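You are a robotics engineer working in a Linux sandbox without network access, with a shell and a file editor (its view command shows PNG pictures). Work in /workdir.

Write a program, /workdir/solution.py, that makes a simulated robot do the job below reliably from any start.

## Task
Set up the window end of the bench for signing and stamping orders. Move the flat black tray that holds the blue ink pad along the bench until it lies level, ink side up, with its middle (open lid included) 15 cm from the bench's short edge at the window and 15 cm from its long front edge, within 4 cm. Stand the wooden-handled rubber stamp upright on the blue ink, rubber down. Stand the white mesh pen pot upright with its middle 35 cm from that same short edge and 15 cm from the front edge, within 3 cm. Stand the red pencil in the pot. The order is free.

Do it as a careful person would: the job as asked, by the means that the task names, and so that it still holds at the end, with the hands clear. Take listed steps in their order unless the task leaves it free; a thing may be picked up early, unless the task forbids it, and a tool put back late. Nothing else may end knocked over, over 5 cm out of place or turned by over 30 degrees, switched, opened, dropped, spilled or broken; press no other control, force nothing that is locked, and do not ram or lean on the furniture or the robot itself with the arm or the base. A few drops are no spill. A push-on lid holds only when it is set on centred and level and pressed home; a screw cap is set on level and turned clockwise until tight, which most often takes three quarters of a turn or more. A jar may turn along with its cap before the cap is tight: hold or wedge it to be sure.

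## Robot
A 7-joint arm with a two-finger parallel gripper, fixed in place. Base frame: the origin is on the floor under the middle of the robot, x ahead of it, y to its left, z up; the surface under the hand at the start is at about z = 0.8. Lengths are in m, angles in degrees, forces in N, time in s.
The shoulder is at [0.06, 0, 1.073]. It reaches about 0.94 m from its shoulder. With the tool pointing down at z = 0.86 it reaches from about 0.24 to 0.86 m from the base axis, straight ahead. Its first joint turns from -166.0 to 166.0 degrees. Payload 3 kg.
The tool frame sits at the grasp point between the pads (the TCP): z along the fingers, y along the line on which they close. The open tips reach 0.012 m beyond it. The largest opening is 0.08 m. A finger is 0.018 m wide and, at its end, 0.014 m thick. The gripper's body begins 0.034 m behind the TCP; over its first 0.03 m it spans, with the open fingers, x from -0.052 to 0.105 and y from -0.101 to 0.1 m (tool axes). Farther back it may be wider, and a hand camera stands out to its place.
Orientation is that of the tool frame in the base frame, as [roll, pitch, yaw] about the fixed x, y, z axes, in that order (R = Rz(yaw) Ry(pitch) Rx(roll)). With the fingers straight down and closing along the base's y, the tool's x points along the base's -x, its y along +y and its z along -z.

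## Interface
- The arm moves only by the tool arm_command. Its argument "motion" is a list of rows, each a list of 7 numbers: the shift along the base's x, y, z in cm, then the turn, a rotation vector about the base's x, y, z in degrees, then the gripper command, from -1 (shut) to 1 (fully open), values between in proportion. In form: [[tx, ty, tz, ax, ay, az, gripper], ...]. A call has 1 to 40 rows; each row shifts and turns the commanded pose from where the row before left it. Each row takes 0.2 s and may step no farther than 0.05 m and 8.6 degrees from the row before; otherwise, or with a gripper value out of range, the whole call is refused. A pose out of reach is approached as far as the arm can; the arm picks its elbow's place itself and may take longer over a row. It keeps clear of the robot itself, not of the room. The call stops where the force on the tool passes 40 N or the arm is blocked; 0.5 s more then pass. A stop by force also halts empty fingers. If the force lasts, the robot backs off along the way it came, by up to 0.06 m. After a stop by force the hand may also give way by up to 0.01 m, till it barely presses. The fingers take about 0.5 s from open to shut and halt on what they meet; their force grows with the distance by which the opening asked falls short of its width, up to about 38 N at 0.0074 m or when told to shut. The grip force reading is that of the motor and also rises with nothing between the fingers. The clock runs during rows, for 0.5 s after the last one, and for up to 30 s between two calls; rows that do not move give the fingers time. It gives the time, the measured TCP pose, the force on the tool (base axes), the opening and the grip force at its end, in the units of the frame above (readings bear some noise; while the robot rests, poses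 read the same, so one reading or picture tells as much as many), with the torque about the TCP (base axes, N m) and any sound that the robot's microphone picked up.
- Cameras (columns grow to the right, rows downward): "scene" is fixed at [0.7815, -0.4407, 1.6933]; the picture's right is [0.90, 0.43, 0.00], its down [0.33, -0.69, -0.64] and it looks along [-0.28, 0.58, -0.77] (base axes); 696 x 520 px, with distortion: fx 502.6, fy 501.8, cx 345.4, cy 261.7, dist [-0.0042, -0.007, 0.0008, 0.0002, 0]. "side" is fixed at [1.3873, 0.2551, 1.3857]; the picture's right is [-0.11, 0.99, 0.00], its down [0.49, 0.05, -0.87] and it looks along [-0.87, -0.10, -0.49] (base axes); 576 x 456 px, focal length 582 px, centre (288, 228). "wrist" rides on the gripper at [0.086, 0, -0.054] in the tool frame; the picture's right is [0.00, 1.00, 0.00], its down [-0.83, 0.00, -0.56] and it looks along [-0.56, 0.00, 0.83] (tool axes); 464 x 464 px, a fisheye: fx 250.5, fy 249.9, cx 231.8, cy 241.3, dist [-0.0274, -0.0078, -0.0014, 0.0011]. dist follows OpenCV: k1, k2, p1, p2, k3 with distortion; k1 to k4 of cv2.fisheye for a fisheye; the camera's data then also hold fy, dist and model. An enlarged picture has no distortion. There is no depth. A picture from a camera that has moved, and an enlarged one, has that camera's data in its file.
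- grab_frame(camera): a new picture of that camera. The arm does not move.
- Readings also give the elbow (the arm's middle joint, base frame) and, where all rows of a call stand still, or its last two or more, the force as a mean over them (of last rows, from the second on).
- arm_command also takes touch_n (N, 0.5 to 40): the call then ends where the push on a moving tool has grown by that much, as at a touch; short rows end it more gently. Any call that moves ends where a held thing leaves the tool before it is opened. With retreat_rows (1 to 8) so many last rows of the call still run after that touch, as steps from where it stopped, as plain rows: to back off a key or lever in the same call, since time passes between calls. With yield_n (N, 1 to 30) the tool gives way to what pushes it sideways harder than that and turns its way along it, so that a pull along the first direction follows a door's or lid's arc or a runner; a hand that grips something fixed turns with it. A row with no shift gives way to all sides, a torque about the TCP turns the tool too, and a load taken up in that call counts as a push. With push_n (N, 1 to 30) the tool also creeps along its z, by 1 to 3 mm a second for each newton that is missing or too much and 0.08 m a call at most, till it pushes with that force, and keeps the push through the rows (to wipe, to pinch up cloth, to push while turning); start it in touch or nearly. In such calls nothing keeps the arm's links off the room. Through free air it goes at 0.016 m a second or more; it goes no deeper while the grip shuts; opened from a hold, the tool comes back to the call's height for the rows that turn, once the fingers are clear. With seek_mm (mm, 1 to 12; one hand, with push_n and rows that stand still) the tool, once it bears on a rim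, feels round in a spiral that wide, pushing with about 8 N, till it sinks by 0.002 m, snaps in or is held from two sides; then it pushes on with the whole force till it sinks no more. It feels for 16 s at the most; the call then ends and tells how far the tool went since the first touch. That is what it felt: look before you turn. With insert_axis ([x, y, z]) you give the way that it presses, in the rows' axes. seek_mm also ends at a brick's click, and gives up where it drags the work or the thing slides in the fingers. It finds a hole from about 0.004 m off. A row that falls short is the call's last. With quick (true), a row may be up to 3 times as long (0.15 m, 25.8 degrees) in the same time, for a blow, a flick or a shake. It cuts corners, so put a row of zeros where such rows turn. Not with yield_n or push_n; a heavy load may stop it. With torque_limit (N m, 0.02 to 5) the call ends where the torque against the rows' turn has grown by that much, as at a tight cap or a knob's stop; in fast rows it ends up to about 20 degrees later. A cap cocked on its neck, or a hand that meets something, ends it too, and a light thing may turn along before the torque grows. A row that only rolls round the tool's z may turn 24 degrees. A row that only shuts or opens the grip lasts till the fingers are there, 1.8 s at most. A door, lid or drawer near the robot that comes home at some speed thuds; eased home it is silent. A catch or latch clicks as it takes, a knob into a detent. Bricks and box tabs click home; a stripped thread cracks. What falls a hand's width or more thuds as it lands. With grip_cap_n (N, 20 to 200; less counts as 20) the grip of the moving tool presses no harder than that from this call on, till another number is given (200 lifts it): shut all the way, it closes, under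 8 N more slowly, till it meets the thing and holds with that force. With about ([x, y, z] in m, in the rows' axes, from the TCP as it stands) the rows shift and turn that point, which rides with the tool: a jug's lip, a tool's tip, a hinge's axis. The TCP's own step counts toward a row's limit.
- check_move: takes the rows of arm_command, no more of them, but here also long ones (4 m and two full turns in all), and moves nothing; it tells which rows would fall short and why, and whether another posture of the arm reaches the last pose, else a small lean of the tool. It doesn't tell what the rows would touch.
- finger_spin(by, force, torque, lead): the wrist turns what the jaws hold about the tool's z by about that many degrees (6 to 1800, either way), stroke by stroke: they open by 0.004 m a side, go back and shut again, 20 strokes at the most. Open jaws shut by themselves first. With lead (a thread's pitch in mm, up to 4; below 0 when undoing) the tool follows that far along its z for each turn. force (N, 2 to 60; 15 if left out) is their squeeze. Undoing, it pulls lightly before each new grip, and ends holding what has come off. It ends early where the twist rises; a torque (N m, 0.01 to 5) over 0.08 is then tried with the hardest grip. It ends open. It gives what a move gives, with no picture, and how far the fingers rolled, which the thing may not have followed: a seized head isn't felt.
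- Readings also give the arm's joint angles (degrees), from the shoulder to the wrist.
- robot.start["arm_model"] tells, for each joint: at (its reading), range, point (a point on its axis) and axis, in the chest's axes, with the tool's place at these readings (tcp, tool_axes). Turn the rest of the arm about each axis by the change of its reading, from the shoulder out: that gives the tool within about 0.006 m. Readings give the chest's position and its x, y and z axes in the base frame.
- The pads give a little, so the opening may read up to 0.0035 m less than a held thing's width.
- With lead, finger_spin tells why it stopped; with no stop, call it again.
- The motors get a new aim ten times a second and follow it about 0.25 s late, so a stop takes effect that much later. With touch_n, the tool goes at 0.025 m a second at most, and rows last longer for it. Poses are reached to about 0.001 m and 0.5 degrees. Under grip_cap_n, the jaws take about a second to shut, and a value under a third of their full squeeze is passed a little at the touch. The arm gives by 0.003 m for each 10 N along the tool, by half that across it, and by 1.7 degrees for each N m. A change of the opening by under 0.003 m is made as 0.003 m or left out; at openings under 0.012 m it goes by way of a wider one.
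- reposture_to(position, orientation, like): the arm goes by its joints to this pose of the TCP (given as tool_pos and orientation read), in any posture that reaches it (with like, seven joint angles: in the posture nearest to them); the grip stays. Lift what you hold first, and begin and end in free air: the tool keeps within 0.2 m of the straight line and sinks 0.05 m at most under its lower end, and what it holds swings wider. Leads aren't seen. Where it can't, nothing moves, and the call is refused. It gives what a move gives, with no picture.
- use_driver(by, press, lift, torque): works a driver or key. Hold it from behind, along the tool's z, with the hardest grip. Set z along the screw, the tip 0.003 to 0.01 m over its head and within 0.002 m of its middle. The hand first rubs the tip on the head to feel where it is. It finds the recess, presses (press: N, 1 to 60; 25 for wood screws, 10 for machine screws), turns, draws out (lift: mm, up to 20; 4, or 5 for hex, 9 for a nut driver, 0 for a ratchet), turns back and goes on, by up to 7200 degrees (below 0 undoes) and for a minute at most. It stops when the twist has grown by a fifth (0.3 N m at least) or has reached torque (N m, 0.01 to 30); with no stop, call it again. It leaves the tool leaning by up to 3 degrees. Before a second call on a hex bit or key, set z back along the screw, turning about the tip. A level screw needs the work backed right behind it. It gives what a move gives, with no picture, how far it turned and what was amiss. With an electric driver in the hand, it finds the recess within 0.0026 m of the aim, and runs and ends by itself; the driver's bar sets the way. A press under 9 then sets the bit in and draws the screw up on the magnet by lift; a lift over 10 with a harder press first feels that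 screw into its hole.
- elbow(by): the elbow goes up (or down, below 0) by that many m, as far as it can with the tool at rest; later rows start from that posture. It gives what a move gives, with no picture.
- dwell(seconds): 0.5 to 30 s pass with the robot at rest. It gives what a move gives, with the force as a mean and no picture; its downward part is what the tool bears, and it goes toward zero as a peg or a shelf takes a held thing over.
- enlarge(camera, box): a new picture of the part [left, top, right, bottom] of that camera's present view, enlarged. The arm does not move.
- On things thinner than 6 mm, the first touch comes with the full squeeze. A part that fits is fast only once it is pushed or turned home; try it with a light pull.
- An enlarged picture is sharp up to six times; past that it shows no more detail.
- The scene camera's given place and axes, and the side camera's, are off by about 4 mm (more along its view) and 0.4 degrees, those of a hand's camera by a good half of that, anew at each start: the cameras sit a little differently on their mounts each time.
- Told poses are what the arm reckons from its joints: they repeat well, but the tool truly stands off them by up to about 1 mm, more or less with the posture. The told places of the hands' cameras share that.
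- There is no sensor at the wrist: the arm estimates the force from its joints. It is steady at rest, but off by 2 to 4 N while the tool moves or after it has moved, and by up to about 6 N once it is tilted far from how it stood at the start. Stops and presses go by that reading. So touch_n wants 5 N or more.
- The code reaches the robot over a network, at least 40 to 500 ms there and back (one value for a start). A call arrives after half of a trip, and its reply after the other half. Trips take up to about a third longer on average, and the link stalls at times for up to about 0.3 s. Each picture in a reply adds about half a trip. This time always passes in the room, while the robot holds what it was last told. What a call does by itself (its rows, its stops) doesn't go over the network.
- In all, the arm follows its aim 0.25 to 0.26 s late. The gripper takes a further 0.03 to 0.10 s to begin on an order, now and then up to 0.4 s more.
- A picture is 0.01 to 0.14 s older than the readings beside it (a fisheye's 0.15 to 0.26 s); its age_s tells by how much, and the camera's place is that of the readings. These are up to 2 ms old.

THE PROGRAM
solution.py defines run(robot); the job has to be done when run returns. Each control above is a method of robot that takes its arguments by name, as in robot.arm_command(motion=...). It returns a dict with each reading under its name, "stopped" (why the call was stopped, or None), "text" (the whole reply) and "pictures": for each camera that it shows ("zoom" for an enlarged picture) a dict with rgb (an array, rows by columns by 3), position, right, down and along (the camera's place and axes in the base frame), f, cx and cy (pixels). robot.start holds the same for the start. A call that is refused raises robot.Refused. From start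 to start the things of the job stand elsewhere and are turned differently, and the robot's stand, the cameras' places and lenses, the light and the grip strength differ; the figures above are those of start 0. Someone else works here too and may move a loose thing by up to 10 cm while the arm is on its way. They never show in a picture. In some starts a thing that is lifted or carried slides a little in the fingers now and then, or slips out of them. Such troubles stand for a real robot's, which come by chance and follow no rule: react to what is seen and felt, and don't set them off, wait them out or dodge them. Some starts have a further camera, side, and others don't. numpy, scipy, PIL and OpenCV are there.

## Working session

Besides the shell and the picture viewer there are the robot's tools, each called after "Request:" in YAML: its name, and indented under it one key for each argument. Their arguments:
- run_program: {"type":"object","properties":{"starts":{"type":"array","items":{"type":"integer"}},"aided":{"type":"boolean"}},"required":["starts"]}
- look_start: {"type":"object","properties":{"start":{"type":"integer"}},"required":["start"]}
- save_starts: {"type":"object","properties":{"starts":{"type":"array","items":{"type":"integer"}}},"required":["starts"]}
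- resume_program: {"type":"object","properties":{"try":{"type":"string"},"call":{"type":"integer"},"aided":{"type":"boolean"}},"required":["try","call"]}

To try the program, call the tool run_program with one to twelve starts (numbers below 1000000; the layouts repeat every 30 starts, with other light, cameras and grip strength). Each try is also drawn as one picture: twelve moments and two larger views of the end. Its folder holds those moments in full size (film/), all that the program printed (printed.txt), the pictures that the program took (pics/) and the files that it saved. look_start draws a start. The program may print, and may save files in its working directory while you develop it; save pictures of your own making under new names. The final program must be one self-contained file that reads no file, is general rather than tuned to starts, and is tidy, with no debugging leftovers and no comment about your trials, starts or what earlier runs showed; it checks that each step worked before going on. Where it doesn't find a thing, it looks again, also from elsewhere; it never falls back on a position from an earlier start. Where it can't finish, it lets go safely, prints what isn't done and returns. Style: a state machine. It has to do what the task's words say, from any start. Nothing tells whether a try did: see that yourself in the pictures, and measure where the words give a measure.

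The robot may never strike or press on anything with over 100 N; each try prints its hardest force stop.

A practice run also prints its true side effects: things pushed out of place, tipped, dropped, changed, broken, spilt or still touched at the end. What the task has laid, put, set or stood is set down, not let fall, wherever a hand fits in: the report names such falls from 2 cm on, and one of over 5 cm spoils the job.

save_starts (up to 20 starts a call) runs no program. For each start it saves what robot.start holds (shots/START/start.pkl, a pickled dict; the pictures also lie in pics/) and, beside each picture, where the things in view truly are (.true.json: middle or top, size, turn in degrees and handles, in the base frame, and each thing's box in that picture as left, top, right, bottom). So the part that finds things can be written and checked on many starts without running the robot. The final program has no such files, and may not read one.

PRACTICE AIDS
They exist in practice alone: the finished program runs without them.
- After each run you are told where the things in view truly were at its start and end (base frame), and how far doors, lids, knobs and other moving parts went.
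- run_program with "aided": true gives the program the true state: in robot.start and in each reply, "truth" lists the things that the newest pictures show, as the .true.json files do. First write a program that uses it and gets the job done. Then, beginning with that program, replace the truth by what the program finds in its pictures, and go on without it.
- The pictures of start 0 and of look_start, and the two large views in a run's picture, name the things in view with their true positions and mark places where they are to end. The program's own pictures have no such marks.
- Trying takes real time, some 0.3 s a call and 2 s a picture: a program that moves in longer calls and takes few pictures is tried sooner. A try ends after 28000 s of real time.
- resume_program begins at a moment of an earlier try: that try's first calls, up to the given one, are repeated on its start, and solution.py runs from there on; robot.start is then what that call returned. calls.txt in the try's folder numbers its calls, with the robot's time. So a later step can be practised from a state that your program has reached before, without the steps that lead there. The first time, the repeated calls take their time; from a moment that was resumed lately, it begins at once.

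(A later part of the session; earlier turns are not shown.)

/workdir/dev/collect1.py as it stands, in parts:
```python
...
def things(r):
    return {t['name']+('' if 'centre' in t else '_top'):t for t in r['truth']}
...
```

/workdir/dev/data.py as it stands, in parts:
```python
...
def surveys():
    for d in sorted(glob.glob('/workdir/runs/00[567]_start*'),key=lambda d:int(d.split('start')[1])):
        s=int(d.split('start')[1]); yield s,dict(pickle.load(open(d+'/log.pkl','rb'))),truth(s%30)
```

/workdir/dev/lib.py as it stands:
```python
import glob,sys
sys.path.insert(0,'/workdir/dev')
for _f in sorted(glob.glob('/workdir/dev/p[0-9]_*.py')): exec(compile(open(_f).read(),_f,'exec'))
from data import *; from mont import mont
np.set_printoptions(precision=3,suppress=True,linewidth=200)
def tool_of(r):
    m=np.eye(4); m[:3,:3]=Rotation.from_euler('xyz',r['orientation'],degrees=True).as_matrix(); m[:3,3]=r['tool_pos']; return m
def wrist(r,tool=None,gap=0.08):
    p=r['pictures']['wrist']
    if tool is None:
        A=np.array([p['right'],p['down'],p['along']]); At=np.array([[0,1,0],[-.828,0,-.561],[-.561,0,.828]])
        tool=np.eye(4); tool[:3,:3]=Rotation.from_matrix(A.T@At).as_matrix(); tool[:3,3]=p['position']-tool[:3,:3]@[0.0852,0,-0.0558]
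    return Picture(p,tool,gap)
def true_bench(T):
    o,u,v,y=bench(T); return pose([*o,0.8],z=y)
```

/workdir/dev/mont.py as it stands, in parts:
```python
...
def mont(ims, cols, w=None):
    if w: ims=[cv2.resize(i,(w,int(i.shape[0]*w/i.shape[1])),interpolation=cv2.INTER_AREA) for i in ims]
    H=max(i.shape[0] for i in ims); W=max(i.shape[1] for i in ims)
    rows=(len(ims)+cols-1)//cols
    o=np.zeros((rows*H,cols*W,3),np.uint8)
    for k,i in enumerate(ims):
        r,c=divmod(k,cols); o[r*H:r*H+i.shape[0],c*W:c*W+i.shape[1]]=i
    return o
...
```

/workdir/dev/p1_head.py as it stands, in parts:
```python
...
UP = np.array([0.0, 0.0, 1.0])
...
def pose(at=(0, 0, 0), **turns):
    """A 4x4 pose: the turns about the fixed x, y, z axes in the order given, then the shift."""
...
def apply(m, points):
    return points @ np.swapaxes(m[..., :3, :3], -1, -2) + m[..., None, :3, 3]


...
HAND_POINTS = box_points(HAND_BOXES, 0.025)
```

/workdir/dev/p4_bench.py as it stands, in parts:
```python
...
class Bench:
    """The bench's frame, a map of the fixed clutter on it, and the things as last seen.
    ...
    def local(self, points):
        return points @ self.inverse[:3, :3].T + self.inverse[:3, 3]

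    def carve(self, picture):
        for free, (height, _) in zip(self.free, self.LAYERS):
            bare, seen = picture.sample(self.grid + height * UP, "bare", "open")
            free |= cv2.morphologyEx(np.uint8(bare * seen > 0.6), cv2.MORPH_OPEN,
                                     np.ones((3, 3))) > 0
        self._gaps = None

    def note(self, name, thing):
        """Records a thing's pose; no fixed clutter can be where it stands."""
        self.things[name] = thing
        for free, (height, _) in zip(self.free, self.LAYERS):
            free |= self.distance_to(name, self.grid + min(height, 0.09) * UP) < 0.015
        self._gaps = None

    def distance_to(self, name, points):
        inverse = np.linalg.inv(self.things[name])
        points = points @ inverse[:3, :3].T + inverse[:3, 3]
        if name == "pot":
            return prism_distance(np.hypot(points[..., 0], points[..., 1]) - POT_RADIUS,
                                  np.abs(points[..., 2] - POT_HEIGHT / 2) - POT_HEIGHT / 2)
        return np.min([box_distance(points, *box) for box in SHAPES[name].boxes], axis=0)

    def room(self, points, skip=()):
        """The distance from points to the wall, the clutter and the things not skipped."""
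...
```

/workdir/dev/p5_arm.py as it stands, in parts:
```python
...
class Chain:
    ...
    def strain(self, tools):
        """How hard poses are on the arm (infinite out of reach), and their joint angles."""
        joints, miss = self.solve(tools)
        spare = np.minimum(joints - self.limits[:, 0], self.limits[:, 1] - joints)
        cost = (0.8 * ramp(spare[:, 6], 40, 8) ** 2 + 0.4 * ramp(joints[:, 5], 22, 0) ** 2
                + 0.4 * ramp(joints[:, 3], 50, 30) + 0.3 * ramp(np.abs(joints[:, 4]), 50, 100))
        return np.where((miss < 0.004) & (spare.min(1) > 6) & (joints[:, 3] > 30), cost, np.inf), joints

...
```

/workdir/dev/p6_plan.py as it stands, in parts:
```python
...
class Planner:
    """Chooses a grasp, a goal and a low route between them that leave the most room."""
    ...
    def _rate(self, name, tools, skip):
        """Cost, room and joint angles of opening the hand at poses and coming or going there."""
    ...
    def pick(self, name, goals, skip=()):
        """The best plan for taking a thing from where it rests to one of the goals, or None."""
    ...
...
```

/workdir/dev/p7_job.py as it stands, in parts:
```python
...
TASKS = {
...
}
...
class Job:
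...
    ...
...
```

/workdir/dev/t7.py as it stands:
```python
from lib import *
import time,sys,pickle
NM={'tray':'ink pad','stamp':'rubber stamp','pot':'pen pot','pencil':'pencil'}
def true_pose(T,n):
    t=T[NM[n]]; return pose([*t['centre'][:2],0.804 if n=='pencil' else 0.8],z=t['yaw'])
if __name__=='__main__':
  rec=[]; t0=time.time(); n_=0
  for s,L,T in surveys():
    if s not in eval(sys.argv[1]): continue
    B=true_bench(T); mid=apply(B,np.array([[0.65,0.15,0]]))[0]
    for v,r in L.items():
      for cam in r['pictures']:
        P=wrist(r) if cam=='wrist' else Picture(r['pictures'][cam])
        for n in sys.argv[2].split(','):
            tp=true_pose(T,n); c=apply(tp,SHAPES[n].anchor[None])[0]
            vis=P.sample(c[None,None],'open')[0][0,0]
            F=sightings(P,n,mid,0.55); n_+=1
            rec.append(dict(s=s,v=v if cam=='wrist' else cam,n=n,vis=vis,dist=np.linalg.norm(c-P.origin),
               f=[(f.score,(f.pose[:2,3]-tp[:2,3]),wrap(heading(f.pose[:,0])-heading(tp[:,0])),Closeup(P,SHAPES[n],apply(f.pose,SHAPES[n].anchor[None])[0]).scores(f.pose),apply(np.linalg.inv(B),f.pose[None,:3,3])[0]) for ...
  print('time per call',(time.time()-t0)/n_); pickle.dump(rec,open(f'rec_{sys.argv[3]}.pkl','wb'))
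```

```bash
        """The best plan for a thing that is already in the hand, or None."""
        joints = self.chain.solve(tool[None])[0][0]
        return self._onward(name, tool @ np.linalg.inv(grasp), goals, (), [(grasp, 0, 1, joints)])

    def _onward(self, name, thing, goals, skip, holds):
        pairs = list(itertools.product(holds, goals))
        if not pairs:
            return None
        ends = np.array([goal.pose @ hold[0] for hold, goal in pairs])
        plans = []
        for ((grasp, cost, room, joints), goal), end, end_cost, end_room, end_joints in zip(
                pairs, ends, *self._rate(name, ends, (name, *skip))):
            if np.isfinite(end_cost):
                turn = Chain.wrist_turn(thing @ grasp, end, joints, end_joints)
                plans.append(Plan(cost + end_cost + goal.cost + abs(turn) / 900,
                                  min(room, end_room), grasp, goal, turn))
        plans.sort(key=lambda plan: plan.cost)
        best, tried = None, []
        for plan in plans:
            if len(tried) >= 12 or best and (plan.cost > best.cost - 0.05):
                break
            mark = np.append(np.ravel([thing @ plan.grasp, plan.goal.pose @ plan.grasp]), plan.route / 90)
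            if all(np.abs(mark - other).max() > 0.4 for other in tried):
                tried.append(mark)
                cost, room, route = self._route(name, thing, plan.grasp, plan.goal, plan.route, skip)
                if np.isfinite(cost) and (best is None or plan.cost + cost < best.cost):
                    best = Plan(plan.cost + cost, min(plan.room, room), plan.grasp, plan.goal, route)
        return best

    def _route(self, name, thing, grasp, goal, turn, skip):
        """Cost, room and tool poses of the best way from a pose to above a goal."""
        lowest = apply(thing, box_points(SHAPES[name].boxes, 1))[:, 2].min()
        rise = 0 if name == "tray" else max(BENCH_Z + HANDLING[name].lift - lowest, 0)
        first = shifted(thing @ grasp, rise * UP)
        last = shifted(goal.pose @ grasp, goal.approach)
        way = (last - first)[:3, 3] * [1, 1, 0]
        length = np.linalg.norm(way) + 1e-6
        tail = []
        if np.abs(spun(first, turn) - last)[:3, :3].max() > 0.5:
            stand_off = way / length * min(length, 0.13 if name == "pencil" else 0.05)
            tail, last, way = [shifted(last, -stand_off), last], None, way - stand_off
            last = shifted(spun(first, turn), way)
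        level = line(first, last, turn, 0.025)
        rest = [line(a, b, step=0.02) for a, b in zip([last] + tail, tail)]
        share = np.linspace(0, 1, len(level) + 1)[1:]
        aside = np.cross(UP, way) / length
        bends = [(0, 0.5, 0.5)] + [(far, a, b) for far in (0.035, -0.035, 0.07, -0.07, 0.11, -0.11)
                                   for a, b in ((0.2, 0.2), (0.5, 0.5), (0.8, 0.8), (0.2, 0.7))]
        best = np.inf, -1, None
        for far, a, b in bends if length > 0.15 else bends[:1]:
            if abs(far) > best[0] - 0.1:
                break
            bent = shifted(level, np.outer(np.interp(share, (0, a, b, 1), (0, far, far, 0)), aside))
            route = np.concatenate([first[None], bent, *rest])
            room = self.room_along(name, route, grasp, skip)
            cost = (crowding(room).max() + crowding(room).mean()) / 2 + abs(far)
            if cost < best[0]:
                best = cost, room.min(), route
        cost, room, route = best
        strain, joints = self.chain.strain(route)
        if np.abs(np.diff(joints, axis=0)).max() > 45:
            return np.inf, room, route
        return cost + strain.max() / 2, room, route

    def room_along(self, name, route, grasp, skip=()):
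        """The room for hand and thing along a route; where it starts tight, only a loss counts."""
        things = route @ np.linalg.inv(grasp)
        room = self.bench.thing_room(name, things, skip)
        if room[0] < ROOMY:
            gone = np.linalg.norm(things[:, :3, 3] - things[0, :3, 3], axis=1)
            room += (ROOMY + 0.003 - room[0]) * ramp(gone, 0.12, 0.06)
        inside = self.bench.local(things[:, :3, 3])[:, 1]
        inside -= min(inside[0], 0.07) - 0.03
        hand = self.bench.hand_room(route, HANDLING[name].held[1], (name, *skip))
        return np.min([room, inside, hand], axis=0)
E
cat > p7_job.py <<'E'


# ---------------------------------------------------------------- the job

TRAY_SPOT, POT_SPOT = (0.15, 0.15), (0.35, 0.15)       # from the window end and the front edge
TASKS = {
    "tray": "the ink tray is not at its place",
    "stamp": "the stamp is not standing on the ink",
    "pot": "the pen pot is not standing at its place",
    "pencil": "the pencil is not standing in the pot",
}
SUPPORT = {"stamp": "tray", "pencil": "pot"}
TRAVEL_Z = BENCH_Z + 0.21
# Views: along the bench, across it, height, and the camera's side of the hand (0 is along).
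SURVEY = [(0.27, 0.24, 0.28, 180), (0.55, 0.25, 0.27, 180), (0.6, 0.1, 0.33, 270),
          (0.9, 0.15, 0.28, 235)]
SEARCH = [(along, across, 0.3, side) for across, side in ((0.18, 270), (0.1, 200))
          for along in (0.25, 0.5, 0.75, 1.05)]
MOST_TRIES, MOST_STEPS = 9, 400


class Job:
    """The state machine: each state is a method that returns the next one, or None at the end."""

    def __init__(self, robot):
        self.robot, self.arm = robot, Arm(robot)
        self.bench = self.planner = None
        self.range = {}                 # how far off the camera was when a thing was measured
        self.tries = Counter()
        self.name = self.goals = self.plan = None
        self.holding = self.checked = False

    def run(self):
        state = self.find_bench
        for _ in range(MOST_STEPS):
            try:
                state = state()
            except (Setback, self.robot.Refused) as trouble:
                print(f"{state.__name__} ({self.name}): {trouble}")
                self.tries[self.name] += 1
                state = self.recover if self.bench else self.finish
            if state is None:
                return
        self.let_go()
        self.finish()

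    # ---- moving the empty hand

    def within_reach(self, point, most=0.73):
        out = (point - self.arm.chain.shoulder) * [1, 1, 0]
        return point + unit(out) * (np.clip(np.linalg.norm(out), 0.38, most) - np.linalg.norm(out))

    def aloft(self, tool):
        """The upright pose at travelling height that belongs to a pose."""
        point = np.append(tool[:2, 3], max(tool[2, 3], TRAVEL_Z))
        return fingers_down(self.within_reach(point, 0.77), heading(tool[:3, 1]) + 90)

    def travel(self, end):
        arm = self.arm
        if np.abs(arm.tool - end)[:3, :3].max() < 0.3 and np.abs(arm.tool - end)[:3, 3].max() < 0.04:
            return arm.move(end)
        if arm.tool[2, 3] < TRAVEL_Z - 0.005:
            arm.move(self.aloft(arm.tool))
        arm.centre_elbow()
        arm.swing_to(self.aloft(end))
        arm.centre_elbow()
        if np.abs(arm.tool - end).max() > 0.01:
            arm.move(end)

    def view(self, point, camera_heading=None):
        """Goes to a point, by default with the camera toward the robot, and takes a picture."""
        point = self.within_reach(point)
        if camera_heading is None:
            camera_heading = heading(self.arm.chain.shoulder - point)
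        self.travel(fingers_down(point, camera_heading))
        return self.arm.picture()

    def view_bench(self, along, across, height, side):
        direction = self.bench.frame[:3, :3] @ pose(z=side)[:3, 0]
        return self.view(self.bench.at(along, across, height), heading(direction))

    # ---- seeing

    def sight(self, picture, name, near, radius):
        """The best fit of a thing near a place, in any way that it may rest."""
        things, rests = self.bench.things, SHAPES[name].rests
        found = sightings(picture, name, near, radius, rests)
        support = things.get(SUPPORT.get(name))
        if support is not None and np.linalg.norm(support[:2, 3] - near[:2]) < radius + 0.05:
            if name == "pencil":
                found.append(sight_pencil_in_pot(picture, support))
            else:
                on_ink = sightings(picture, name, anchor_of("tray", support), 0.06, rests,
                                   BENCH_Z + INK[2], 2)
                found = ([s for s in found if not over_ink_half(support, s.pose[:3, 3])]
                         + [s for s in on_ink if over_ink_half(support, s.pose[:3, 3])])
        found = [s for s in found if self.bench.local(s.pose[:3, 3])[:2].min() > -0.01]
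        return max(found, key=lambda s: s.score, default=Sighting(0, None))

    def update(self, picture, name):
        """Measures a thing anew if the picture shows it; tells whether it did."""
        known = self.bench.things.get(name)
        if known is None:
            found = self.sight(picture, name, picture.origin, 0.45)
        else:
            anchor = anchor_of(name, known)
            if np.linalg.norm(anchor - picture.origin) > 0.55:
                return False
            found = settle(Closeup(picture, SHAPES[name], anchor), known, name != "pot")
            if found.score < SURE + 0.1:
                found = max(found, self.sight(picture, name, anchor, 0.16), key=lambda s: s.score)
        if found.score < SURE:
            return False
        distance = np.linalg.norm(anchor_of(name, found.pose) - picture.origin)
        if (known is None or distance < max(self.range[name], 0.3)
                or moved(name, known, found.pose) > 0.025):
            self.bench.note(name, found.pose)
            self.range[name] = distance
        return True

    def study(self, picture, names=tuple(TASKS)):
        """Takes a picture into the map; gives the names of the things that it shows."""
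        self.bench.carve(picture)
        return [name for name in names if self.update(picture, name)]

    # ---- what is left to do

    def in_place(self, name):
        things = self.bench.things
        if name not in things or SUPPORT.get(name, name) not in things:
            return False
        thing = things[name]
        if name in ("tray", "pot"):
            spot, slack = (TRAY_SPOT, 0.022) if name == "tray" else (POT_SPOT, 0.016)
            return np.linalg.norm(self.bench.local(thing[:3, 3])[:2] - spot) < slack
        on_support = np.linalg.inv(things[SUPPORT[name]]) @ thing
        if name == "pencil":
            return abs(thing[2, 0]) > 0.7 and np.linalg.norm(on_support[:2, 3]) < POT_RADIUS
        foot = apply(on_support, corners(*STAMP_BLOCK))[:, :2] - INK[:2]
        return tilt(thing) < 5 and (np.abs(foot) < (0.045, 0.026)).all()

    def goals_for(self, name):
        bench, lift = self.bench, HANDLING[name].lift * UP
        if name in ("tray", "pot"):
            spot = bench.at(*(TRAY_SPOT if name == "tray" else POT_SPOT))
            return [Goal(pose(spot, z=yaw), lift, 0) for yaw in range(0, 360, 15)]
        support = bench.things[SUPPORT[name]]
        if name == "stamp":
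            return [Goal(support @ pose(INK, z=yaw), lift - INK[2] * UP, 0) for yaw in (0, 180)]
        goals = []
        for azimuth, lean, end in itertools.product(range(0, 360, 20), (14, 24), (1, -1)):
            thing = pencil_in_pot(support, azimuth, lean, end, 0.046 * np.tan(np.radians(lean)))
            goals.append(Goal(thing, -end * thing[:3, 0] * 0.125, lean / 150))
        return goals

    def parking_for(self, name, keep_clear=()):
        """Goals on free wood near a thing, away from the points to keep clear."""
        bench, here = self.bench, self.bench.things[name]
        spots = level_grid(bench.frame, np.arange(0.2, 0.95, 0.03), np.arange(0.06, 0.3, 0.03))
        spots = spots.reshape(-1, 3)
        cost = np.linalg.norm(spots - here[:3, 3], axis=1) / 2 + crowding(
            bench.room(spots + 0.005 * UP, (name,)) - SHAPES[name].size + 0.01)
        cost += crowding(bench.room(spots + 0.12 * UP, (name,)) - 0.05)
        cost += ramp(np.linalg.norm((spots - self.arm.chain.shoulder)[:, :2], axis=1), 0.7, 0.85)
        for point in keep_clear:
            cost += 3 * crowding(np.linalg.norm((spots - point)[:, :2], axis=1)
                                 - SHAPES[name].size - 0.08)
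        goals = []
        for i in np.argsort(cost)[:6]:
            for yaw in range(0, 360, 45):
                thing = pose(spots[i], z=heading(here[:3, 0]) + yaw) @ SHAPES[name].rests[0][0]
                goals.append(Goal(thing, HANDLING[name].lift * UP, cost[i]))
        return goals

    # ---- states

    def find_bench(self):
        """Finds the front edge below the things, and then the corner at the window."""
        arm = self.arm
        pictures = [arm.as_picture(camera) for camera in arm.reading["pictures"]]
        arm.open_to(OPEN)
        height = max(arm.tool[2, 3], BENCH_Z + 0.33)
        arm.move(shifted(arm.tool, (height - arm.tool[2, 3]) * UP))
        ahead = np.array([0.55, 0, height])
        front = None
        for aside in (0, 0.15, -0.15, 0.3):
            seen = [s for picture in pictures for name in ("tray", "pencil")
                    for s in sightings(picture, name, ahead, 0.6, SHAPES[name].rests, count=3)
                    if s.score > SURE + 0.1]
            places = [s.pose[:3, 3] for s in seen] or [ahead]
            middle = np.append(np.median(places, axis=0)[:2], height)
            pictures.append(self.view(pose(z=np.degrees(aside))[:3, :3] @ middle))
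            front = find_front_edge(pictures, places) if aside else None
            if front is not None:
                break
        if front is None:
            raise Setback("the bench's front edge was not found")
        toward_robot = heading(-front[:3, 1])
        near = []
        for across, up in ((0.14, 0.34), (0.08, 0.27), (0.2, 0.3)):
            near.append(self.view(apply(front, np.array([[0, across, up]]))[0], toward_robot))
            corner = find_corner(near, front) if len(near) > 1 else None
            if corner is not None:
                break
        if corner is None:
            raise Setback("the bench's corner was not found")
        near.append(self.view(apply(corner, np.array([[0.2, 0.14, 0.3]]))[0], toward_robot))
        self.bench = Bench(refine_corner(near, corner), (TRAY_SPOT, POT_SPOT))
        self.planner = Planner(self.bench, arm.chain)
        for picture in pictures + near:
            if picture.on_hand:
                self.study(picture)
        return self.survey

    def survey(self):
        for view in SURVEY:
            self.study(self.view_bench(*view))
        return self.choose

    def choose(self):
        """Takes up the first thing that is not in place."""
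        for name in TASKS:
            if self.in_place(name) or self.tries[name] >= MOST_TRIES:
                continue
            if name not in SUPPORT or SUPPORT[name] in self.bench.things:
                self.name, self.checked = name, False
                return self.inspect if name in self.bench.things else self.search
        return self.finish if self.checked else self.check

    def search(self):
        """Looks for a missing thing where a fixed camera suggests, and then all along the bench."""
        name, middle = self.name, self.bench.at(0.6, 0.2)
        self.view_bench(*SEARCH[0])
        hint = self.sight(self.arm.picture("scene"), name, middle, 0.65)
        if hint.score > SURE - 0.1 and name in self.study(self.view(hint.pose[:3, 3] + 0.25 * UP)):
            return self.choose
        for view in SEARCH:
            if name in self.study(self.view_bench(*view)):
                return self.choose
        self.tries[name] += MOST_TRIES // 3
        raise Setback("not found")

    def inspect(self):
        """Measures the chosen thing from straight above."""
        point = np.append(self.bench.things[self.name][:2, 3], TRAVEL_Z + 0.01)
        for turn in (0, 70):
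            camera_heading = heading(self.arm.chain.shoulder - point) + turn
            if self.name in self.study(self.view(point, camera_heading)):
                return self.choose if self.in_place(self.name) else self.make_plan
        del self.bench.things[self.name]
        raise Setback("it is no longer where it was")

    def make_plan(self):
        """Plans the chosen thing's move, or that of a thing in its way."""
        name, things, planner = self.name, self.bench.things, self.planner
        self.goals = lambda: self.goals_for(name)
        self.plan = plan = planner.pick(name, self.goals())
        riders = [n for n in things if n == "stamp" and name == "tray"
                  and self.bench.distance_to(name, things[n][:3, 3]) < 0.005]
        if plan and plan.room > ROOMY + 0.003 and not riders:
            return self.approach
        for other in riders or [n for n in things if n != name and not self.in_place(n)]:
            free = planner.pick(name, self.goals(), (other,))
            if free and (riders or plan is None or free.room > plan.room + 0.004):
                lane = (free.route @ np.linalg.inv(free.grasp))[:, :3, 3]
                if self.plan_parking(other, [*lane, *free.route[:, :3, 3]]):
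                    return self.approach
        if plan is None or plan.room < ROOMY / 2:
            if self.plan_parking(name, (), plan.room + 0.004 if plan else TIGHT):
                return self.approach
        if plan is None or plan.room < TIGHT:
            self.study(self.view_bench(*SEARCH[self.tries[name] % len(SEARCH)]))
            raise Setback("there is no room to take it")
        return self.approach

    def plan_parking(self, name, keep_clear, least_room=TIGHT):
        goals = self.parking_for(name, keep_clear)
        plan = self.planner.pick(name, goals)
        if plan is None or plan.room < least_room or self.tries[name] >= MOST_TRIES:
            return False
        self.name, self.plan, self.goals = name, plan, lambda: goals
        return True

    def approach(self):
        """Comes down on the thing in two stages, looking each time whether it is still there."""
        name, arm, things = self.name, self.arm, self.bench.things
        planned = things[name]
        self.travel(backed(planned @ self.plan.grasp, HOVER))
        arm.open_to(HANDLING[name].opening)
        for stand_off in (HOVER, NEAR):
            if stand_off == NEAR:
                arm.move(backed(things[name] @ self.plan.grasp, NEAR), step=0.02)
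            if name not in self.study(arm.picture()):
                raise Setback("it is not under the hand")
            if moved(name, planned, things[name]) > 0.015:
                raise Setback("it has moved")
            things[name] = aligned(name, things[name], planned)
        return self.grasp

    def grasp(self):
        name, arm, handling = self.name, self.arm, HANDLING[self.name]
        target = self.bench.things[name] @ self.plan.grasp
        arm.move(backed(target, NEAR - 0.01))
        arm.feel_to(shifted(target, -0.005 * UP * handling.felt))
        if arm.tool[2, 3] > target[2, 3] + 0.007:
            raise Setback("the fingers met something on the way down")
        if handling.felt:
            arm.move(shifted(arm.tool, 0.001 * UP))
        arm.open_to(0)
        if not handling.held[0] < arm.gap < handling.held[1]:
            raise Setback("the fingers did not get hold of it")
        self.holding = True
        self.tries[name] += 1
        arm.move(shifted(arm.tool, (self.plan.route[0, 2, 3] - target[2, 3]).clip(0, 0.05) * UP),
                 step=0.015)
        self.level_route()
        return self.carry

    def level_route(self):
        """Keeps the tray's route at the height at which the fingers felt its lid."""
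        if self.name == "tray":
            self.plan.route[:, 2, 3] = self.arm.tool[2, 3]

    def carry(self):
        """Checks the hold and the way ahead, and goes one leg of the route."""
        name, arm, plan = self.name, self.arm, self.plan
        picture, before = arm.picture(), dict(self.bench.things)
        if arm.gap < HANDLING[name].held[0]:
            raise Setback("it has slipped out of the fingers")
        expected = arm.tool @ np.linalg.inv(plan.grasp)
        held = sight_held(picture, name, arm.tool, expected)
        slid = held.score > SURE and moved(name, expected, held.pose) > SLIDE[name]
        self.bench.things[name] = held.pose if slid else expected
        self.study(picture, [n for n in before if n != name])
        others = max([moved(n, before[n], self.bench.things[n]) for n in before if n != name],
                     default=0)
        if slid or others > 0.008:
            grasp = np.linalg.inv(self.bench.things[name]) @ arm.tool
            plan = self.planner.carry(name, arm.tool, grasp, self.goals())
            if plan is None or plan.room < min(ROOMY / 2, self.plan.room - 0.003):
                raise Setback("the way is no longer clear")
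            self.plan = plan
            self.level_route()
        elif len(plan.route) == 0:
            return self.place
        leg = plan.route[:8 if len(plan.route) > 11 else None]
        arm.follow(np.concatenate([line(arm.tool, leg[0], step=0.02), leg[1:]]))
        self.plan = plan._replace(route=plan.route[len(leg):])
        return self.carry

    def place(self):
        """Lets the thing down until it is felt to stand, and sees where it has come to rest."""
        name, arm, goal = self.name, self.arm, self.plan.goal
        if name != "tray":
            target = goal.pose @ self.plan.grasp
            if np.linalg.norm(goal.approach) > 0.1:
                arm.feel_to(shifted(target, goal.approach / 2))
            left = arm.feel_to(shifted(target, -0.012 * unit(goal.approach)))
            if left > 0.04:
                arm.move(shifted(target, goal.approach), step=0.02)
                raise Setback("it met something on the way down")
        self.bench.things[name] = arm.tool @ np.linalg.inv(self.plan.grasp)
        self.release()
        return self.review

    def release(self):
        arm = self.arm
        self.holding = False
        arm.open_to(HANDLING[self.name].opening + 0.006)
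        arm.move(backed(arm.tool, HOVER), step=0.02)

    def review(self):
        """Measures the thing that the hand has just left."""
        near = self.bench.things.pop(self.name)[:3, 3]
        self.arm.open_to(OPEN)
        for look in range(3):
            picture = self.arm.picture() if look == 0 else self.view(
                np.append(near[:2], TRAVEL_Z + 0.02), heading(-near) + 70 * (look - 1))
            self.study(picture, list(self.bench.things))
            found = self.sight(picture, self.name, near, 0.12 + 0.1 * look)
            if found.score > SURE:
                self.bench.note(self.name, found.pose)
                self.range[self.name] = np.linalg.norm(found.pose[:3, 3] - picture.origin)
                break
        return self.choose

    def recover(self):
        """Frees the hand after a setback."""
        was_holding = self.holding
        self.let_go()
        return self.review if was_holding else self.choose

    def let_go(self):
        """Sets down whatever is still held, opens the fingers and lifts the hand clear."""
        arm = self.arm
        if self.holding:
            self.holding = False
            self.bench.things[self.name] = arm.tool @ np.linalg.inv(self.plan.grasp)
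            if arm.gap > HANDLING[self.name].held[0] and self.name != "tray":
                self.set_down_here()
        if arm.tool[2, 3] < TRAVEL_Z - 0.005:
            if arm.grip < -0.9:
                arm.open_to(HANDLING[self.name].opening)
            arm.move(backed(arm.tool, np.clip(BENCH_Z + 0.15 - arm.tool[2, 3], 0.01, HOVER)), step=0.02)
        arm.open_to(OPEN)

    def set_down_here(self):
        name, arm = self.name, self.arm
        plan = self.planner.carry(name, arm.tool, self.plan.grasp, self.parking_for(name))
        if plan and plan.room > TIGHT:
            arm.follow(np.concatenate([line(arm.tool, plan.route[0], step=0.02), plan.route[1:]]))
        for _ in range(3):
            if arm.feel_to(shifted(arm.tool, -0.1 * UP)) > 0.004:
                break
        self.bench.things[name] = arm.tool @ np.linalg.inv(self.plan.grasp)

    def check(self):
        """Looks the finished end of the bench over with the hand clear of everything."""
        self.name, seen = None, set()
        for view in ((0.27, 0.16, 0.26, 270), (0.3, 0.15, 0.26, 190)):
            seen.update(self.study(self.view_bench(*view)))
        for name in TASKS:
            if self.in_place(name) and name not in seen:
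                del self.bench.things[name]
                self.tries[name] += 1
        self.checked = True
        return self.choose

    def finish(self):
        left = [text for name, text in TASKS.items() if not (self.bench and self.in_place(name))]
        print("Not done: " + "; ".join(left) + "." if left else "Done.")


def run(robot):
    Job(robot).run()
E
python - <<'E'
s=open('p3_things.py').read()
s=s.replace('''def over_ink_half(''','''def aligned(name, thing, like):
    """Of the poses in which a thing takes the same room, the one most like another pose."""
    if name == "pot":
        return shifted(like, thing[:3, 3] - like[:3, 3])
    return thing @ pose(z=180) if name != "tray" and thing[:3, 0] @ like[:3, 0] < 0 else thing


def over_ink_half(''')
open('p3_things.py','w').write(s)
s=open('p6_plan.py').read()
s=s.replace('''HOVER, NEAR''','''SLIDE = {"tray": 0.008, "stamp": 0.006, "pot": 0.008, "pencil": 0.012}
HOVER, NEAR''',1)
open('p6_plan.py','w').write(s)
s=open('p4_bench.py').read()
s=s.replace("def __init__(self, frame):","def __init__(self, frame, free_spots):").replace('''        self.things = {}
''','''        for spot in free_spots:
            self.free[:, np.linalg.norm(self.grid - self.at(*spot), axis=-1) < 0.13] = True
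        self.things = {}
''')
open('p4_bench.py','w').write(s)
s=open('p2_pics.py').read()
s=s[:s.index("def find_corner")]+'''def find_corner(pictures, front):
    """The bench's frame: at its nearer corner, x along the bench, y across it; or None."""
    found = []
    for side in (1, -1):
        across = (0.1, 0.7) if side > 0 else (-0.7, -0.1)
        strength, edge = find_edge(pictures, front @ pose(z=90), (0.015, 0.26), across, 0.4)
        found.append((strength, side, (np.linalg.inv(front) @ edge)[0, 3]))
    strength, side, offset = max(found)
    if strength < MIN_END:
        return None
    return front @ pose([offset, 0, 0]) @ np.diag([side, 1, 1, 1])


def refine_corner(pictures, corner):
    """The bench's frame measured again on pictures taken close to the corner."""
    strength, end = find_edge(pictures, corner @ pose(z=90), (0.015, 0.26), (-0.04, 0.04), 0.6)
    if strength > MIN_END:
        corner = corner @ pose([(np.linalg.inv(corner) @ end)[0, 3], 0, 0])
    strength, front = find_edge(pictures, corner, (0.02, 0.45), (-0.03, 0.03), 0.8)
    if strength > MIN_FRONT:
        corner = corner @ pose([0, (np.linalg.inv(corner) @ front)[1, 3], 0])
    return corner
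'''
s=s.replace("if strength < MIN_EDGE:","if strength < MIN_FRONT:").replace("EDGE_STEP = 0.003\n","EDGE_STEP = 0.003\nMIN_FRONT, MIN_END = 0.075, 0.03                       # the strengths from which an edge is believed\n")
open('p2_pics.py','w').write(s)
E
cat > debug.py <<'E'


import pickle as _pk, time as _tm
_NM={'tray':'ink pad','stamp':'rubber stamp','pot':'pen pot','pencil':'pencil'}
_LOG=[]; _J={}
class _Robot:
    def __init__(s,r): s.r=r; s.start=r.start; s.Refused=r.Refused; s.n=0; s.truth={}; s.keep(r.start,'start')
    def keep(s,x,name):
        for t in x.get('truth',[]) or []:
            if 'centre' in t: s.truth[t['name']]=dict(t,n=s.n)
        if x.get('pictures'):
            j=_J.get('job')
            _LOG.append(dict(n=s.n,state=_J.get('state'),name=j and j.name,reading={k:v for k,v in x.items() if k not in('pictures','text')},cams={c:{k:v for k,v in p.items() if k!='rgb'} for c,p in x['pictures'].items()},
               things=j and j.bench and dict(j.bench.things),frame=j and j.bench and j.bench.frame,grasp=j and j.plan and j.plan.grasp))
    def __getattr__(s,k):
        f=getattr(s.r,k)
        def g(**a):
            s.n+=1; x=f(**a); s.keep(x,k)
            if k=='reposture_to' or x.get('stopped') and 'touch_n' not in a: print('    ',s.n,k,x.get('stopped'),x['joint angles'])
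            if x.get('text') and 'sound' in x['text'].lower(): print('    ',s.n,[l for l in x['text'].split('\n') if 'sound' in l.lower()])
            return x
        return g
def _err(name,p):
    r=_J['robot']; t=r.truth.get(_NM[name])
    if not t or t['n']!=r.n: return ''
    c=apply(p,np.array([[0,0,dict(tray=.008,stamp=.039,pot=.049,pencil=0)[name]]]))[0]
    return f" err {np.round((c-t['centre'])*1000).astype(int).tolist()} tilt {t['tilt']}"
def _wrap():
    fe=globals()['find_edge']
    def f(*a):
        r=fe(*a); print(f'   edge {r[0]:.3f} n{len(a[0])}'); return r
    globals()['find_edge']=f
    sh=globals()['sight_held']
    def g(pic,name,tool,thing):
        r=sh(pic,name,tool,thing); print(f'   held {r.score:.2f} moved {moved(name,thing,r.pose)*1000:.0f} gap {_J["job"].arm.gap:.4f} fit{_err(name,r.pose)} nominal{_err(name,thing)}'); return r
    globals()['sight_held']=g
    nt=Bench.note
    def h(s,name,p):
        old=s.things.get(name); nt(s,name,p)
        if old is None or moved(name,old,p)>0.008: print(f'   {name} at {s.local(p[:3,3]).round(3).tolist()} tilt {tilt(p):.0f}{_err(name,p)}')
    Bench.note=h
    ft=Arm.feel_to
    def k(s,e):
        r=ft(s,e); print(f'   feel left {r*1000:.1f} z {s.tool[2,3]:.4f} f {s.reading["wrist_force"]}'); return r
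    Arm.feel_to=k
    import functools
    for n in 'find_bench survey choose search inspect make_plan approach grasp carry place review recover check finish'.split():
        def w(fn):
            @functools.wraps(fn)
            def m(s):
                _J['state']=fn.__name__; t=_tm.process_time()
                if fn.__name__ not in('choose','carry'): print(f"{_J['robot'].n} {fn.__name__} {s.name} t={s.arm.reading['t']:.0f} j={np.round(s.arm.reading['joint angles']).astype(int).tolist()}")
                r=fn(s)
                if fn.__name__=='make_plan': p=s.plan; print(f'   plan {s.name} cost {p.cost:.2f} room {p.room*1000:.0f} to {s.bench.local(p.goal.pose[:3,3]).round(2).tolist()} tilt {hand_tilt(s.bench.things[s.name]@p.grasp):.0f}/{hand_tilt(p.goal.pose@p.grasp):.0f} n {len(p.route)} cpu {_tm.process_time()-t:.1f}')
                return r
            return m
        setattr(Job,n,w(getattr(Job,n)))
def run(robot):
    if 'job' not in _J: _wrap()
    _LOG.clear(); _J.clear(); r=_J['robot']=_Robot(robot); j=_J['job']=Job(r)
    try: j.run()
    finally:
        _pk.dump(dict(log=_LOG,frame=j.bench and j.bench.frame,things=j.bench and j.bench.things,free=j.bench and np.packbits(j.bench.free)),open('log.pkl','wb'))
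        print('END t',j.arm.reading['t'],'tries',dict(j.tries),'cpu',round(_tm.process_time()))
E
cat > build.sh <<'E'
cd /workdir/dev; cat p[0-9]_*.py > ../solution.py; if [ "$1" = debug ]; then cat debug.py >> ../solution.py; fi; python -m py_compile ../solution.py; rm -rf ../__pycache__; wc -l ../solution.py
E
cat > t12.py <<'E'
from t7 import *
class R: pass
for s,L,T in surveys():
    if s>=20 or s not in eval(sys.argv[1]): continue
    r=R(); r.start=L['start']; j=Job(r); b=j.bench=Bench(true_bench(T),(TRAY_SPOT,POT_SPOT)); j.planner=Planner(b,j.arm.chain)
    for v in L:
        if v!='start': b.carve(wrist(L[v]))
    for n in NM: b.note(n,true_pose(T,n))
    out=f'{s:2d}'
    for it in range(8):
        todo=[n for n in TASKS if not j.in_place(n)]
        if not todo: break
        j.name=todo[0]; t0=time.time()
        j.view_bench=lambda *a: wrist(L['v1']); j.study=lambda *a: None
        try: j.make_plan()
        except Setback as e: out+=f' | {j.name} FAIL {j.plan and round(j.plan.room*1000)}'; break
        p=j.plan; out+=f' | {j.name[:3]} c{p.cost:.2f} r{p.room*1000:.0f} t{hand_tilt(b.things[j.name]@p.grasp):.0f}/{hand_tilt(p.goal.pose@p.grasp):.0f} {time.time()-t0:.0f}s'
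        b.note(j.name,p.goal.pose)
        if not j.in_place(j.name): out+=f' P{b.local(p.goal.pose[:3,3])[:2].round(2)}'
    print(out,flush=True)
E
sh build.sh debug; export OMP_NUM_THREADS=1; (python t12.py "range(10)" > o1 2>&1 & python t12.py "range(10,20)" >o2 2>&1; wait); cat o1 o2
```

```text
1456 ../solution.py
 0 | sta c0.27 r22 t0/0 2s P[0.8  0.09] | tra c0.20 r38 t0/0 0s | sta c0.14 r22 t0/0 0s | pot c0.01 r48 t0/0 0s | pen c1.27 r10 t12/54 1s
 1 | sta c0.31 r22 t0/0 2s P[0.83 0.18] | tra c0.10 r37 t0/0 0s | sta c0.21 r22 t0/0 0s | pot c0.02 r30 t0/0 0s | pen c1.24 r21 t12/54 2s
 2 | tra c0.30 r18 t0/0 1s | sta c0.13 r22 t0/0 0s | pot c0.02 r35 t0/0 0s | pen c1.21 r15 t22/44 1s
 3 | sta c0.21 r22 t0/0 2s P[0.71 0.21] | tra c0.08 r30 t0/0 0s | sta c0.50 r22 t25/25 0s | pot c0.08 r18 t0/0 0s | pen c1.75 r12 t12/54 2s
 4 | tra c0.14 r18 t0/0 0s | sta c1.23 r12 t30/30 2s P[0.29 0.27] | sta c0.38 r22 t15/15 0s | pot c0.15 r12 t0/0 1s | pen c1.23 r21 t22/44 2s
 5 | tra c0.38 r18 t0/0 0s | sta c0.31 r22 t0/0 0s | pot c0.01 r68 t0/0 0s | pen c1.27 r21 t12/54 2s
 6 | sta c0.48 r20 t0/0 2s P[0.65 0.06] | tra c0.12 r37 t0/0 0s | sta c0.20 r22 t0/0 0s | pot c0.00 r53 t0/0 0s | pen c0.12 r30 t12/12 2s P[0.8  0.06] | pen c0.12 r30 t12/12 2s P[0.8  0.06] | pen c0.12 r30 t12/12 2s P[0.8  0.06] | pen c0.12 r30 t12/12 2s P[0.8  0.06]
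 7 | tra c0.13 r17 t0/0 0s | sta c0.95 r13 t30/30 1s | pot c0.01 r59 t0/0 0s | pen c1.15 r21 t22/44 1s
 8 | tra c0.14 r31 t0/0 0s | sta c0.35 r22 t0/0 0s | pot c0.01 r48 t0/0 0s | pen c1.27 r21 t22/44 1s
 9 | sta c0.52 r27 t0/0 1s P[0.65 0.24] | tra c0.20 r37 t0/0 0s | sta c0.39 r16 t0/0 0s | pot c0.01 r54 t0/0 0s | pen c1.25 r21 t22/44 2s
10 | tra c0.12 r32 t0/0 0s | sta c2.31 r2 t36/36 3s P[0.38 0.21] | sta c0.30 r22 t0/0 0s | pot c0.03 r29 t0/0 0s | pen c0.10 r36 t12/12 2s P[0.89 0.09] | pen c1.21 r21 t12/54 2s
11 | sta c0.59 r29 t0/0 2s P[0.71 0.24] | tra c0.05 r30 t0/0 0s | sta c0.16 r18 t0/0 0s | pot c0.08 r18 t0/0 0s | pen c2.02 r8 t22/44 2s
12 | sta c0.28 r22 t0/0 2s P[0.71 0.21] | tra c0.05 r31 t0/0 0s | sta c0.17 r22 t0/0 0s | pot c0.03 r30 t0/0 0s | pen c1.23 r21 t12/54 1s
13 | sta c0.30 r20 t0/0 2s P[0.83 0.06] | tra c0.13 r30 t0/0 0s | sta c0.17 r22 t0/0 0s | pot c0.01 r47 t0/0 0s | pencil FAIL None
14 | tra c0.16 r23 t0/0 0s | sta c1.97 r8 t48/48 2s | pot c0.01 r64 t0/0 0s | pen c1.20 r21 t22/44 2s
15 | sta c0.84 r23 t0/0 2s P[0.86 0.18] | tra c0.03 r30 t0/0 0s | sta c0.27 r22 t0/0 0s | pot c0.13 r12 t0/0 1s | pen c1.38 r21 t22/44 2s
16 | tra c0.26 r16 t0/0 0s | sta c0.32 r18 t0/0 0s | pot c0.01 r45 t0/0 0s | pen c1.34 r21 t12/54 1s
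17 | sta c1.25 r22 t0/0 2s P[0.92 0.18] | pot c2.31 r18 t15/15 1s P[0.77 0.27] | tra c0.03 r30 t0/0 0s | sta c0.29 r20 t15/15 0s | pot c0.25 r18 t15/15 0s | pencil FAIL -64
18 | tra c0.08 r28 t0/0 0s | sta c2.46 r2 t48/48 2s | pot c0.00 r58 t0/0 0s | pen c0.09 r48 t12/12 2s P[0.86 0.09] | pen c0.08 r48 t12/12 2s P[0.86 0.09] | pen c0.08 r48 t12/12 2s P[0.86 0.09] | pen c0.08 r48 t12/12 2s P[0.86 0.09] | pen c0.08 r48 t12/12 2s P[0.86 0.09]
19 | tra c0.15 r20 t0/0 0s | sta c0.40 r22 t0/0 0s | pot c0.02 r30 t0/0 0s | pen c1.39 r21 t22/44 2s
```

```bash
cd /workdir/dev; cat > t13.py <<'E'
from t7 import *
class R: pass
S={s:(L,T) for s,L,T in surveys() if s in [c[0] for c in eval(sys.argv[1])]}; ims=[]
for s,name in eval(sys.argv[1]):
    L,T=S[s]; r=R(); r.start=L['start']; j=Job(r); b=j.bench=Bench(true_bench(T),(TRAY_SPOT,POT_SPOT)); P=j.planner=Planner(b,j.arm.chain)
    for v in L:
        if v!='start': b.carve(wrist(L[v]))
    for n in NM: b.note(n,true_pose(T,n))
    for n in TASKS:
        if n==name: break
        b.things[n]=j.goals_for(n)[0].pose
    p=P.pick(name,j.goals_for(name)); b.room(np.zeros((1,3)))
    i=np.uint8(np.dstack([b._gaps[0]<0,b._gaps[1]<0,b._gaps[1]<0])*160).transpose(1,0,2)[::-1].copy()
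    for n in NM: i[(b.distance_to(n,b.grid+0.005*UP)<0).T[::-1]]=(0,0,255)
    i=cv2.resize(i,None,fx=3,fy=3,interpolation=0); px=lambda P:[(int((q[0]+.1)*600),int((.7-q[1])*600)) for q in b.local(P)]
    if p:
        a,e=b.things[name]@p.grasp,p.goal.pose@p.grasp
        ra=P._rate(name,np.array([a,e]),(name,)); st,jj=j.arm.chain.strain(p.route); rm=P.room_along(name,p.route,p.grasp)
        print(s,name,f'cost {p.cost:.2f}','rate',ra[0],'room',ra[1]*1000,'\n  j',ra[2].round(0).tolist(),'route strain',st.max().round(2),jj[st.argmax()].round(0),'room',(rm*1000).round(0).astype(int).tolist())
        for t,c in ((a,(0,255,0)),(e,(255,128,0))):
            H=apply(t,HAND_POINTS)
            for q in px(H[H[:,2]<0.95]): cv2.circle(i,q,1,c,-1)
        for q in px(p.route[:,:3,3]): cv2.circle(i,q,2,(255,0,255),-1)
    cv2.putText(i,str(s),(2,400),0,0.7,(0,255,255)); ims.append(i[100:430,:800])
cv2.imwrite('m1.png',mont(ims,2))
E
python t13.py "[(10,'stamp'),(14,'stamp'),(18,'stamp'),(4,'stamp'),(5,'pencil'),(6,'pencil'),(17,'pencil'),(13,'pencil')]"
```

```text
10 stamp cost 2.65 rate [1.254 0.446] room [ 2.5   17.035] 
  j [[51.0, 27.0, 0.0, 119.0, -85.0, 41.0, -66.0], [59.0, 24.0, 0.0, 122.0, 51.0, 66.0, 18.0]] route strain 0.19 [ 51.  23.   0. 121. -81.  41. -71.] room [2, 16, 26, 37, 44, 48, 47, 44, 32, 24, 26, 29, 32, 36, 36, 39, 42, 44, 45, 40, 36, 31, 24, 22, 22, 22, 22, 22]
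14 stamp cost 1.99 rate [0.911 0.371] room [ 8.784 22.5  ] 
  j [[48.0, 31.0, 0.0, 113.0, -91.0, 35.0, -70.0], [62.0, 43.0, 0.0, 86.0, 22.0, 95.0, 4.0]] route strain 0.22 [ 48.  26.   0. 115. -87.  35. -75.] room [8, 23, 38, 47, 59, 69, 73, 60, 51, 44, 44, 36, 29, 24, 26, 22, 22, 22, 22, 22, 22, 22]
18 stamp cost 2.87 rate [1.185 0.787] room [ 2.5   10.242] 
  j [[58.0, 39.0, 0.0, 100.0, -73.0, 46.0, -76.0], [66.0, 46.0, 0.0, 81.0, 24.0, 96.0, 7.0]] route strain 0.12 [ 58.  35.   0. 102. -71.  47. -80.] room [2, 16, 31, 45, 45, 48, 51, 55, 51, 48, 40, 32, 32, 37, 47, 38, 29, 22, 22, 22, 22]
4 stamp cost 1.48 rate [0.553 0.231] room [11.642 24.119] 
  j [[5.0, 45.0, 0.0, 87.0, -43.0, 41.0, 94.0], [19.0, 32.0, 0.0, 101.0, 2.0, 77.0, -177.0]] route strain 0.21 [  8.  33.   0. 111.  11.   6. -13.] room [15, 19, 18, 16, 12, 9, 9, 9, 9, 12, 16, 23, 23, 27, 26, 27, 32, 36, 44, 50, 56, 49, 40, 33, 34, 29, 24, 22, 22, 22, 22, 22, 22, 22, 22, 22, 22, 22]
5 pencil cost 1.27 rate [0.025 0.416] room [47.31  25.891] 
  j [[-1.0, 33.0, 0.0, 116.0, 16.0, 21.0, -42.0], [57.0, 29.0, 0.0, 102.0, -34.0, 93.0, -31.0]] route strain 0.0 [ -1.  29.   0. 117.  14.  23. -40.] room [59, 64, 68, 72, 75, 77, 77, 77, 77, 77, 77, 69, 35, 36, 39, 42, 46, 52, 59, 66, 63, 60, 57, 54, 57, 59, 61, 45, 31, 23, 21]
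6 pencil cost 4.76 rate [0.23 0.5 ] room [31.9   26.484] 
  j [[9.0, 31.0, 0.0, 119.0, -62.0, 33.0, -59.0], [41.0, 8.0, 0.0, 136.0, -72.0, 12.0, 90.0]] route strain 0.07 [ 29.  -4.   0. 138. -24.  13.  31.] room [30, 28, 27, 26, 26, 26, 26, 28, 30, 32, 35, 27, 23, 16, 2, -17, -3, 9, 26, 45, 51, 67, 85, 85, 85, 87, 92, 75, 58, 43, 30, 22, 21, 21]
17 pencil cost 44.41 rate [28.158  0.195] room [-63.533  26.484] 
  j [[10.0, 65.0, 0.0, 59.0, -39.0, 46.0, -95.0], [46.0, 19.0, 0.0, 113.0, 25.0, 75.0, -146.0]] route strain 0.21 [ 38.  17.   0. 136. -85.  21. -58.] room [-60, -39, -28, 2, 36, 58, 62, 62, 62, 62, 62, 62, 62, 62, 62, 62, 50, 29, 14, -4, -10, -22, -30, -12, 0, 11, 17, 33, 50, 59, 65, 68, 67, 62, 45, 30, 21, 21, 21, 21, 21]
```

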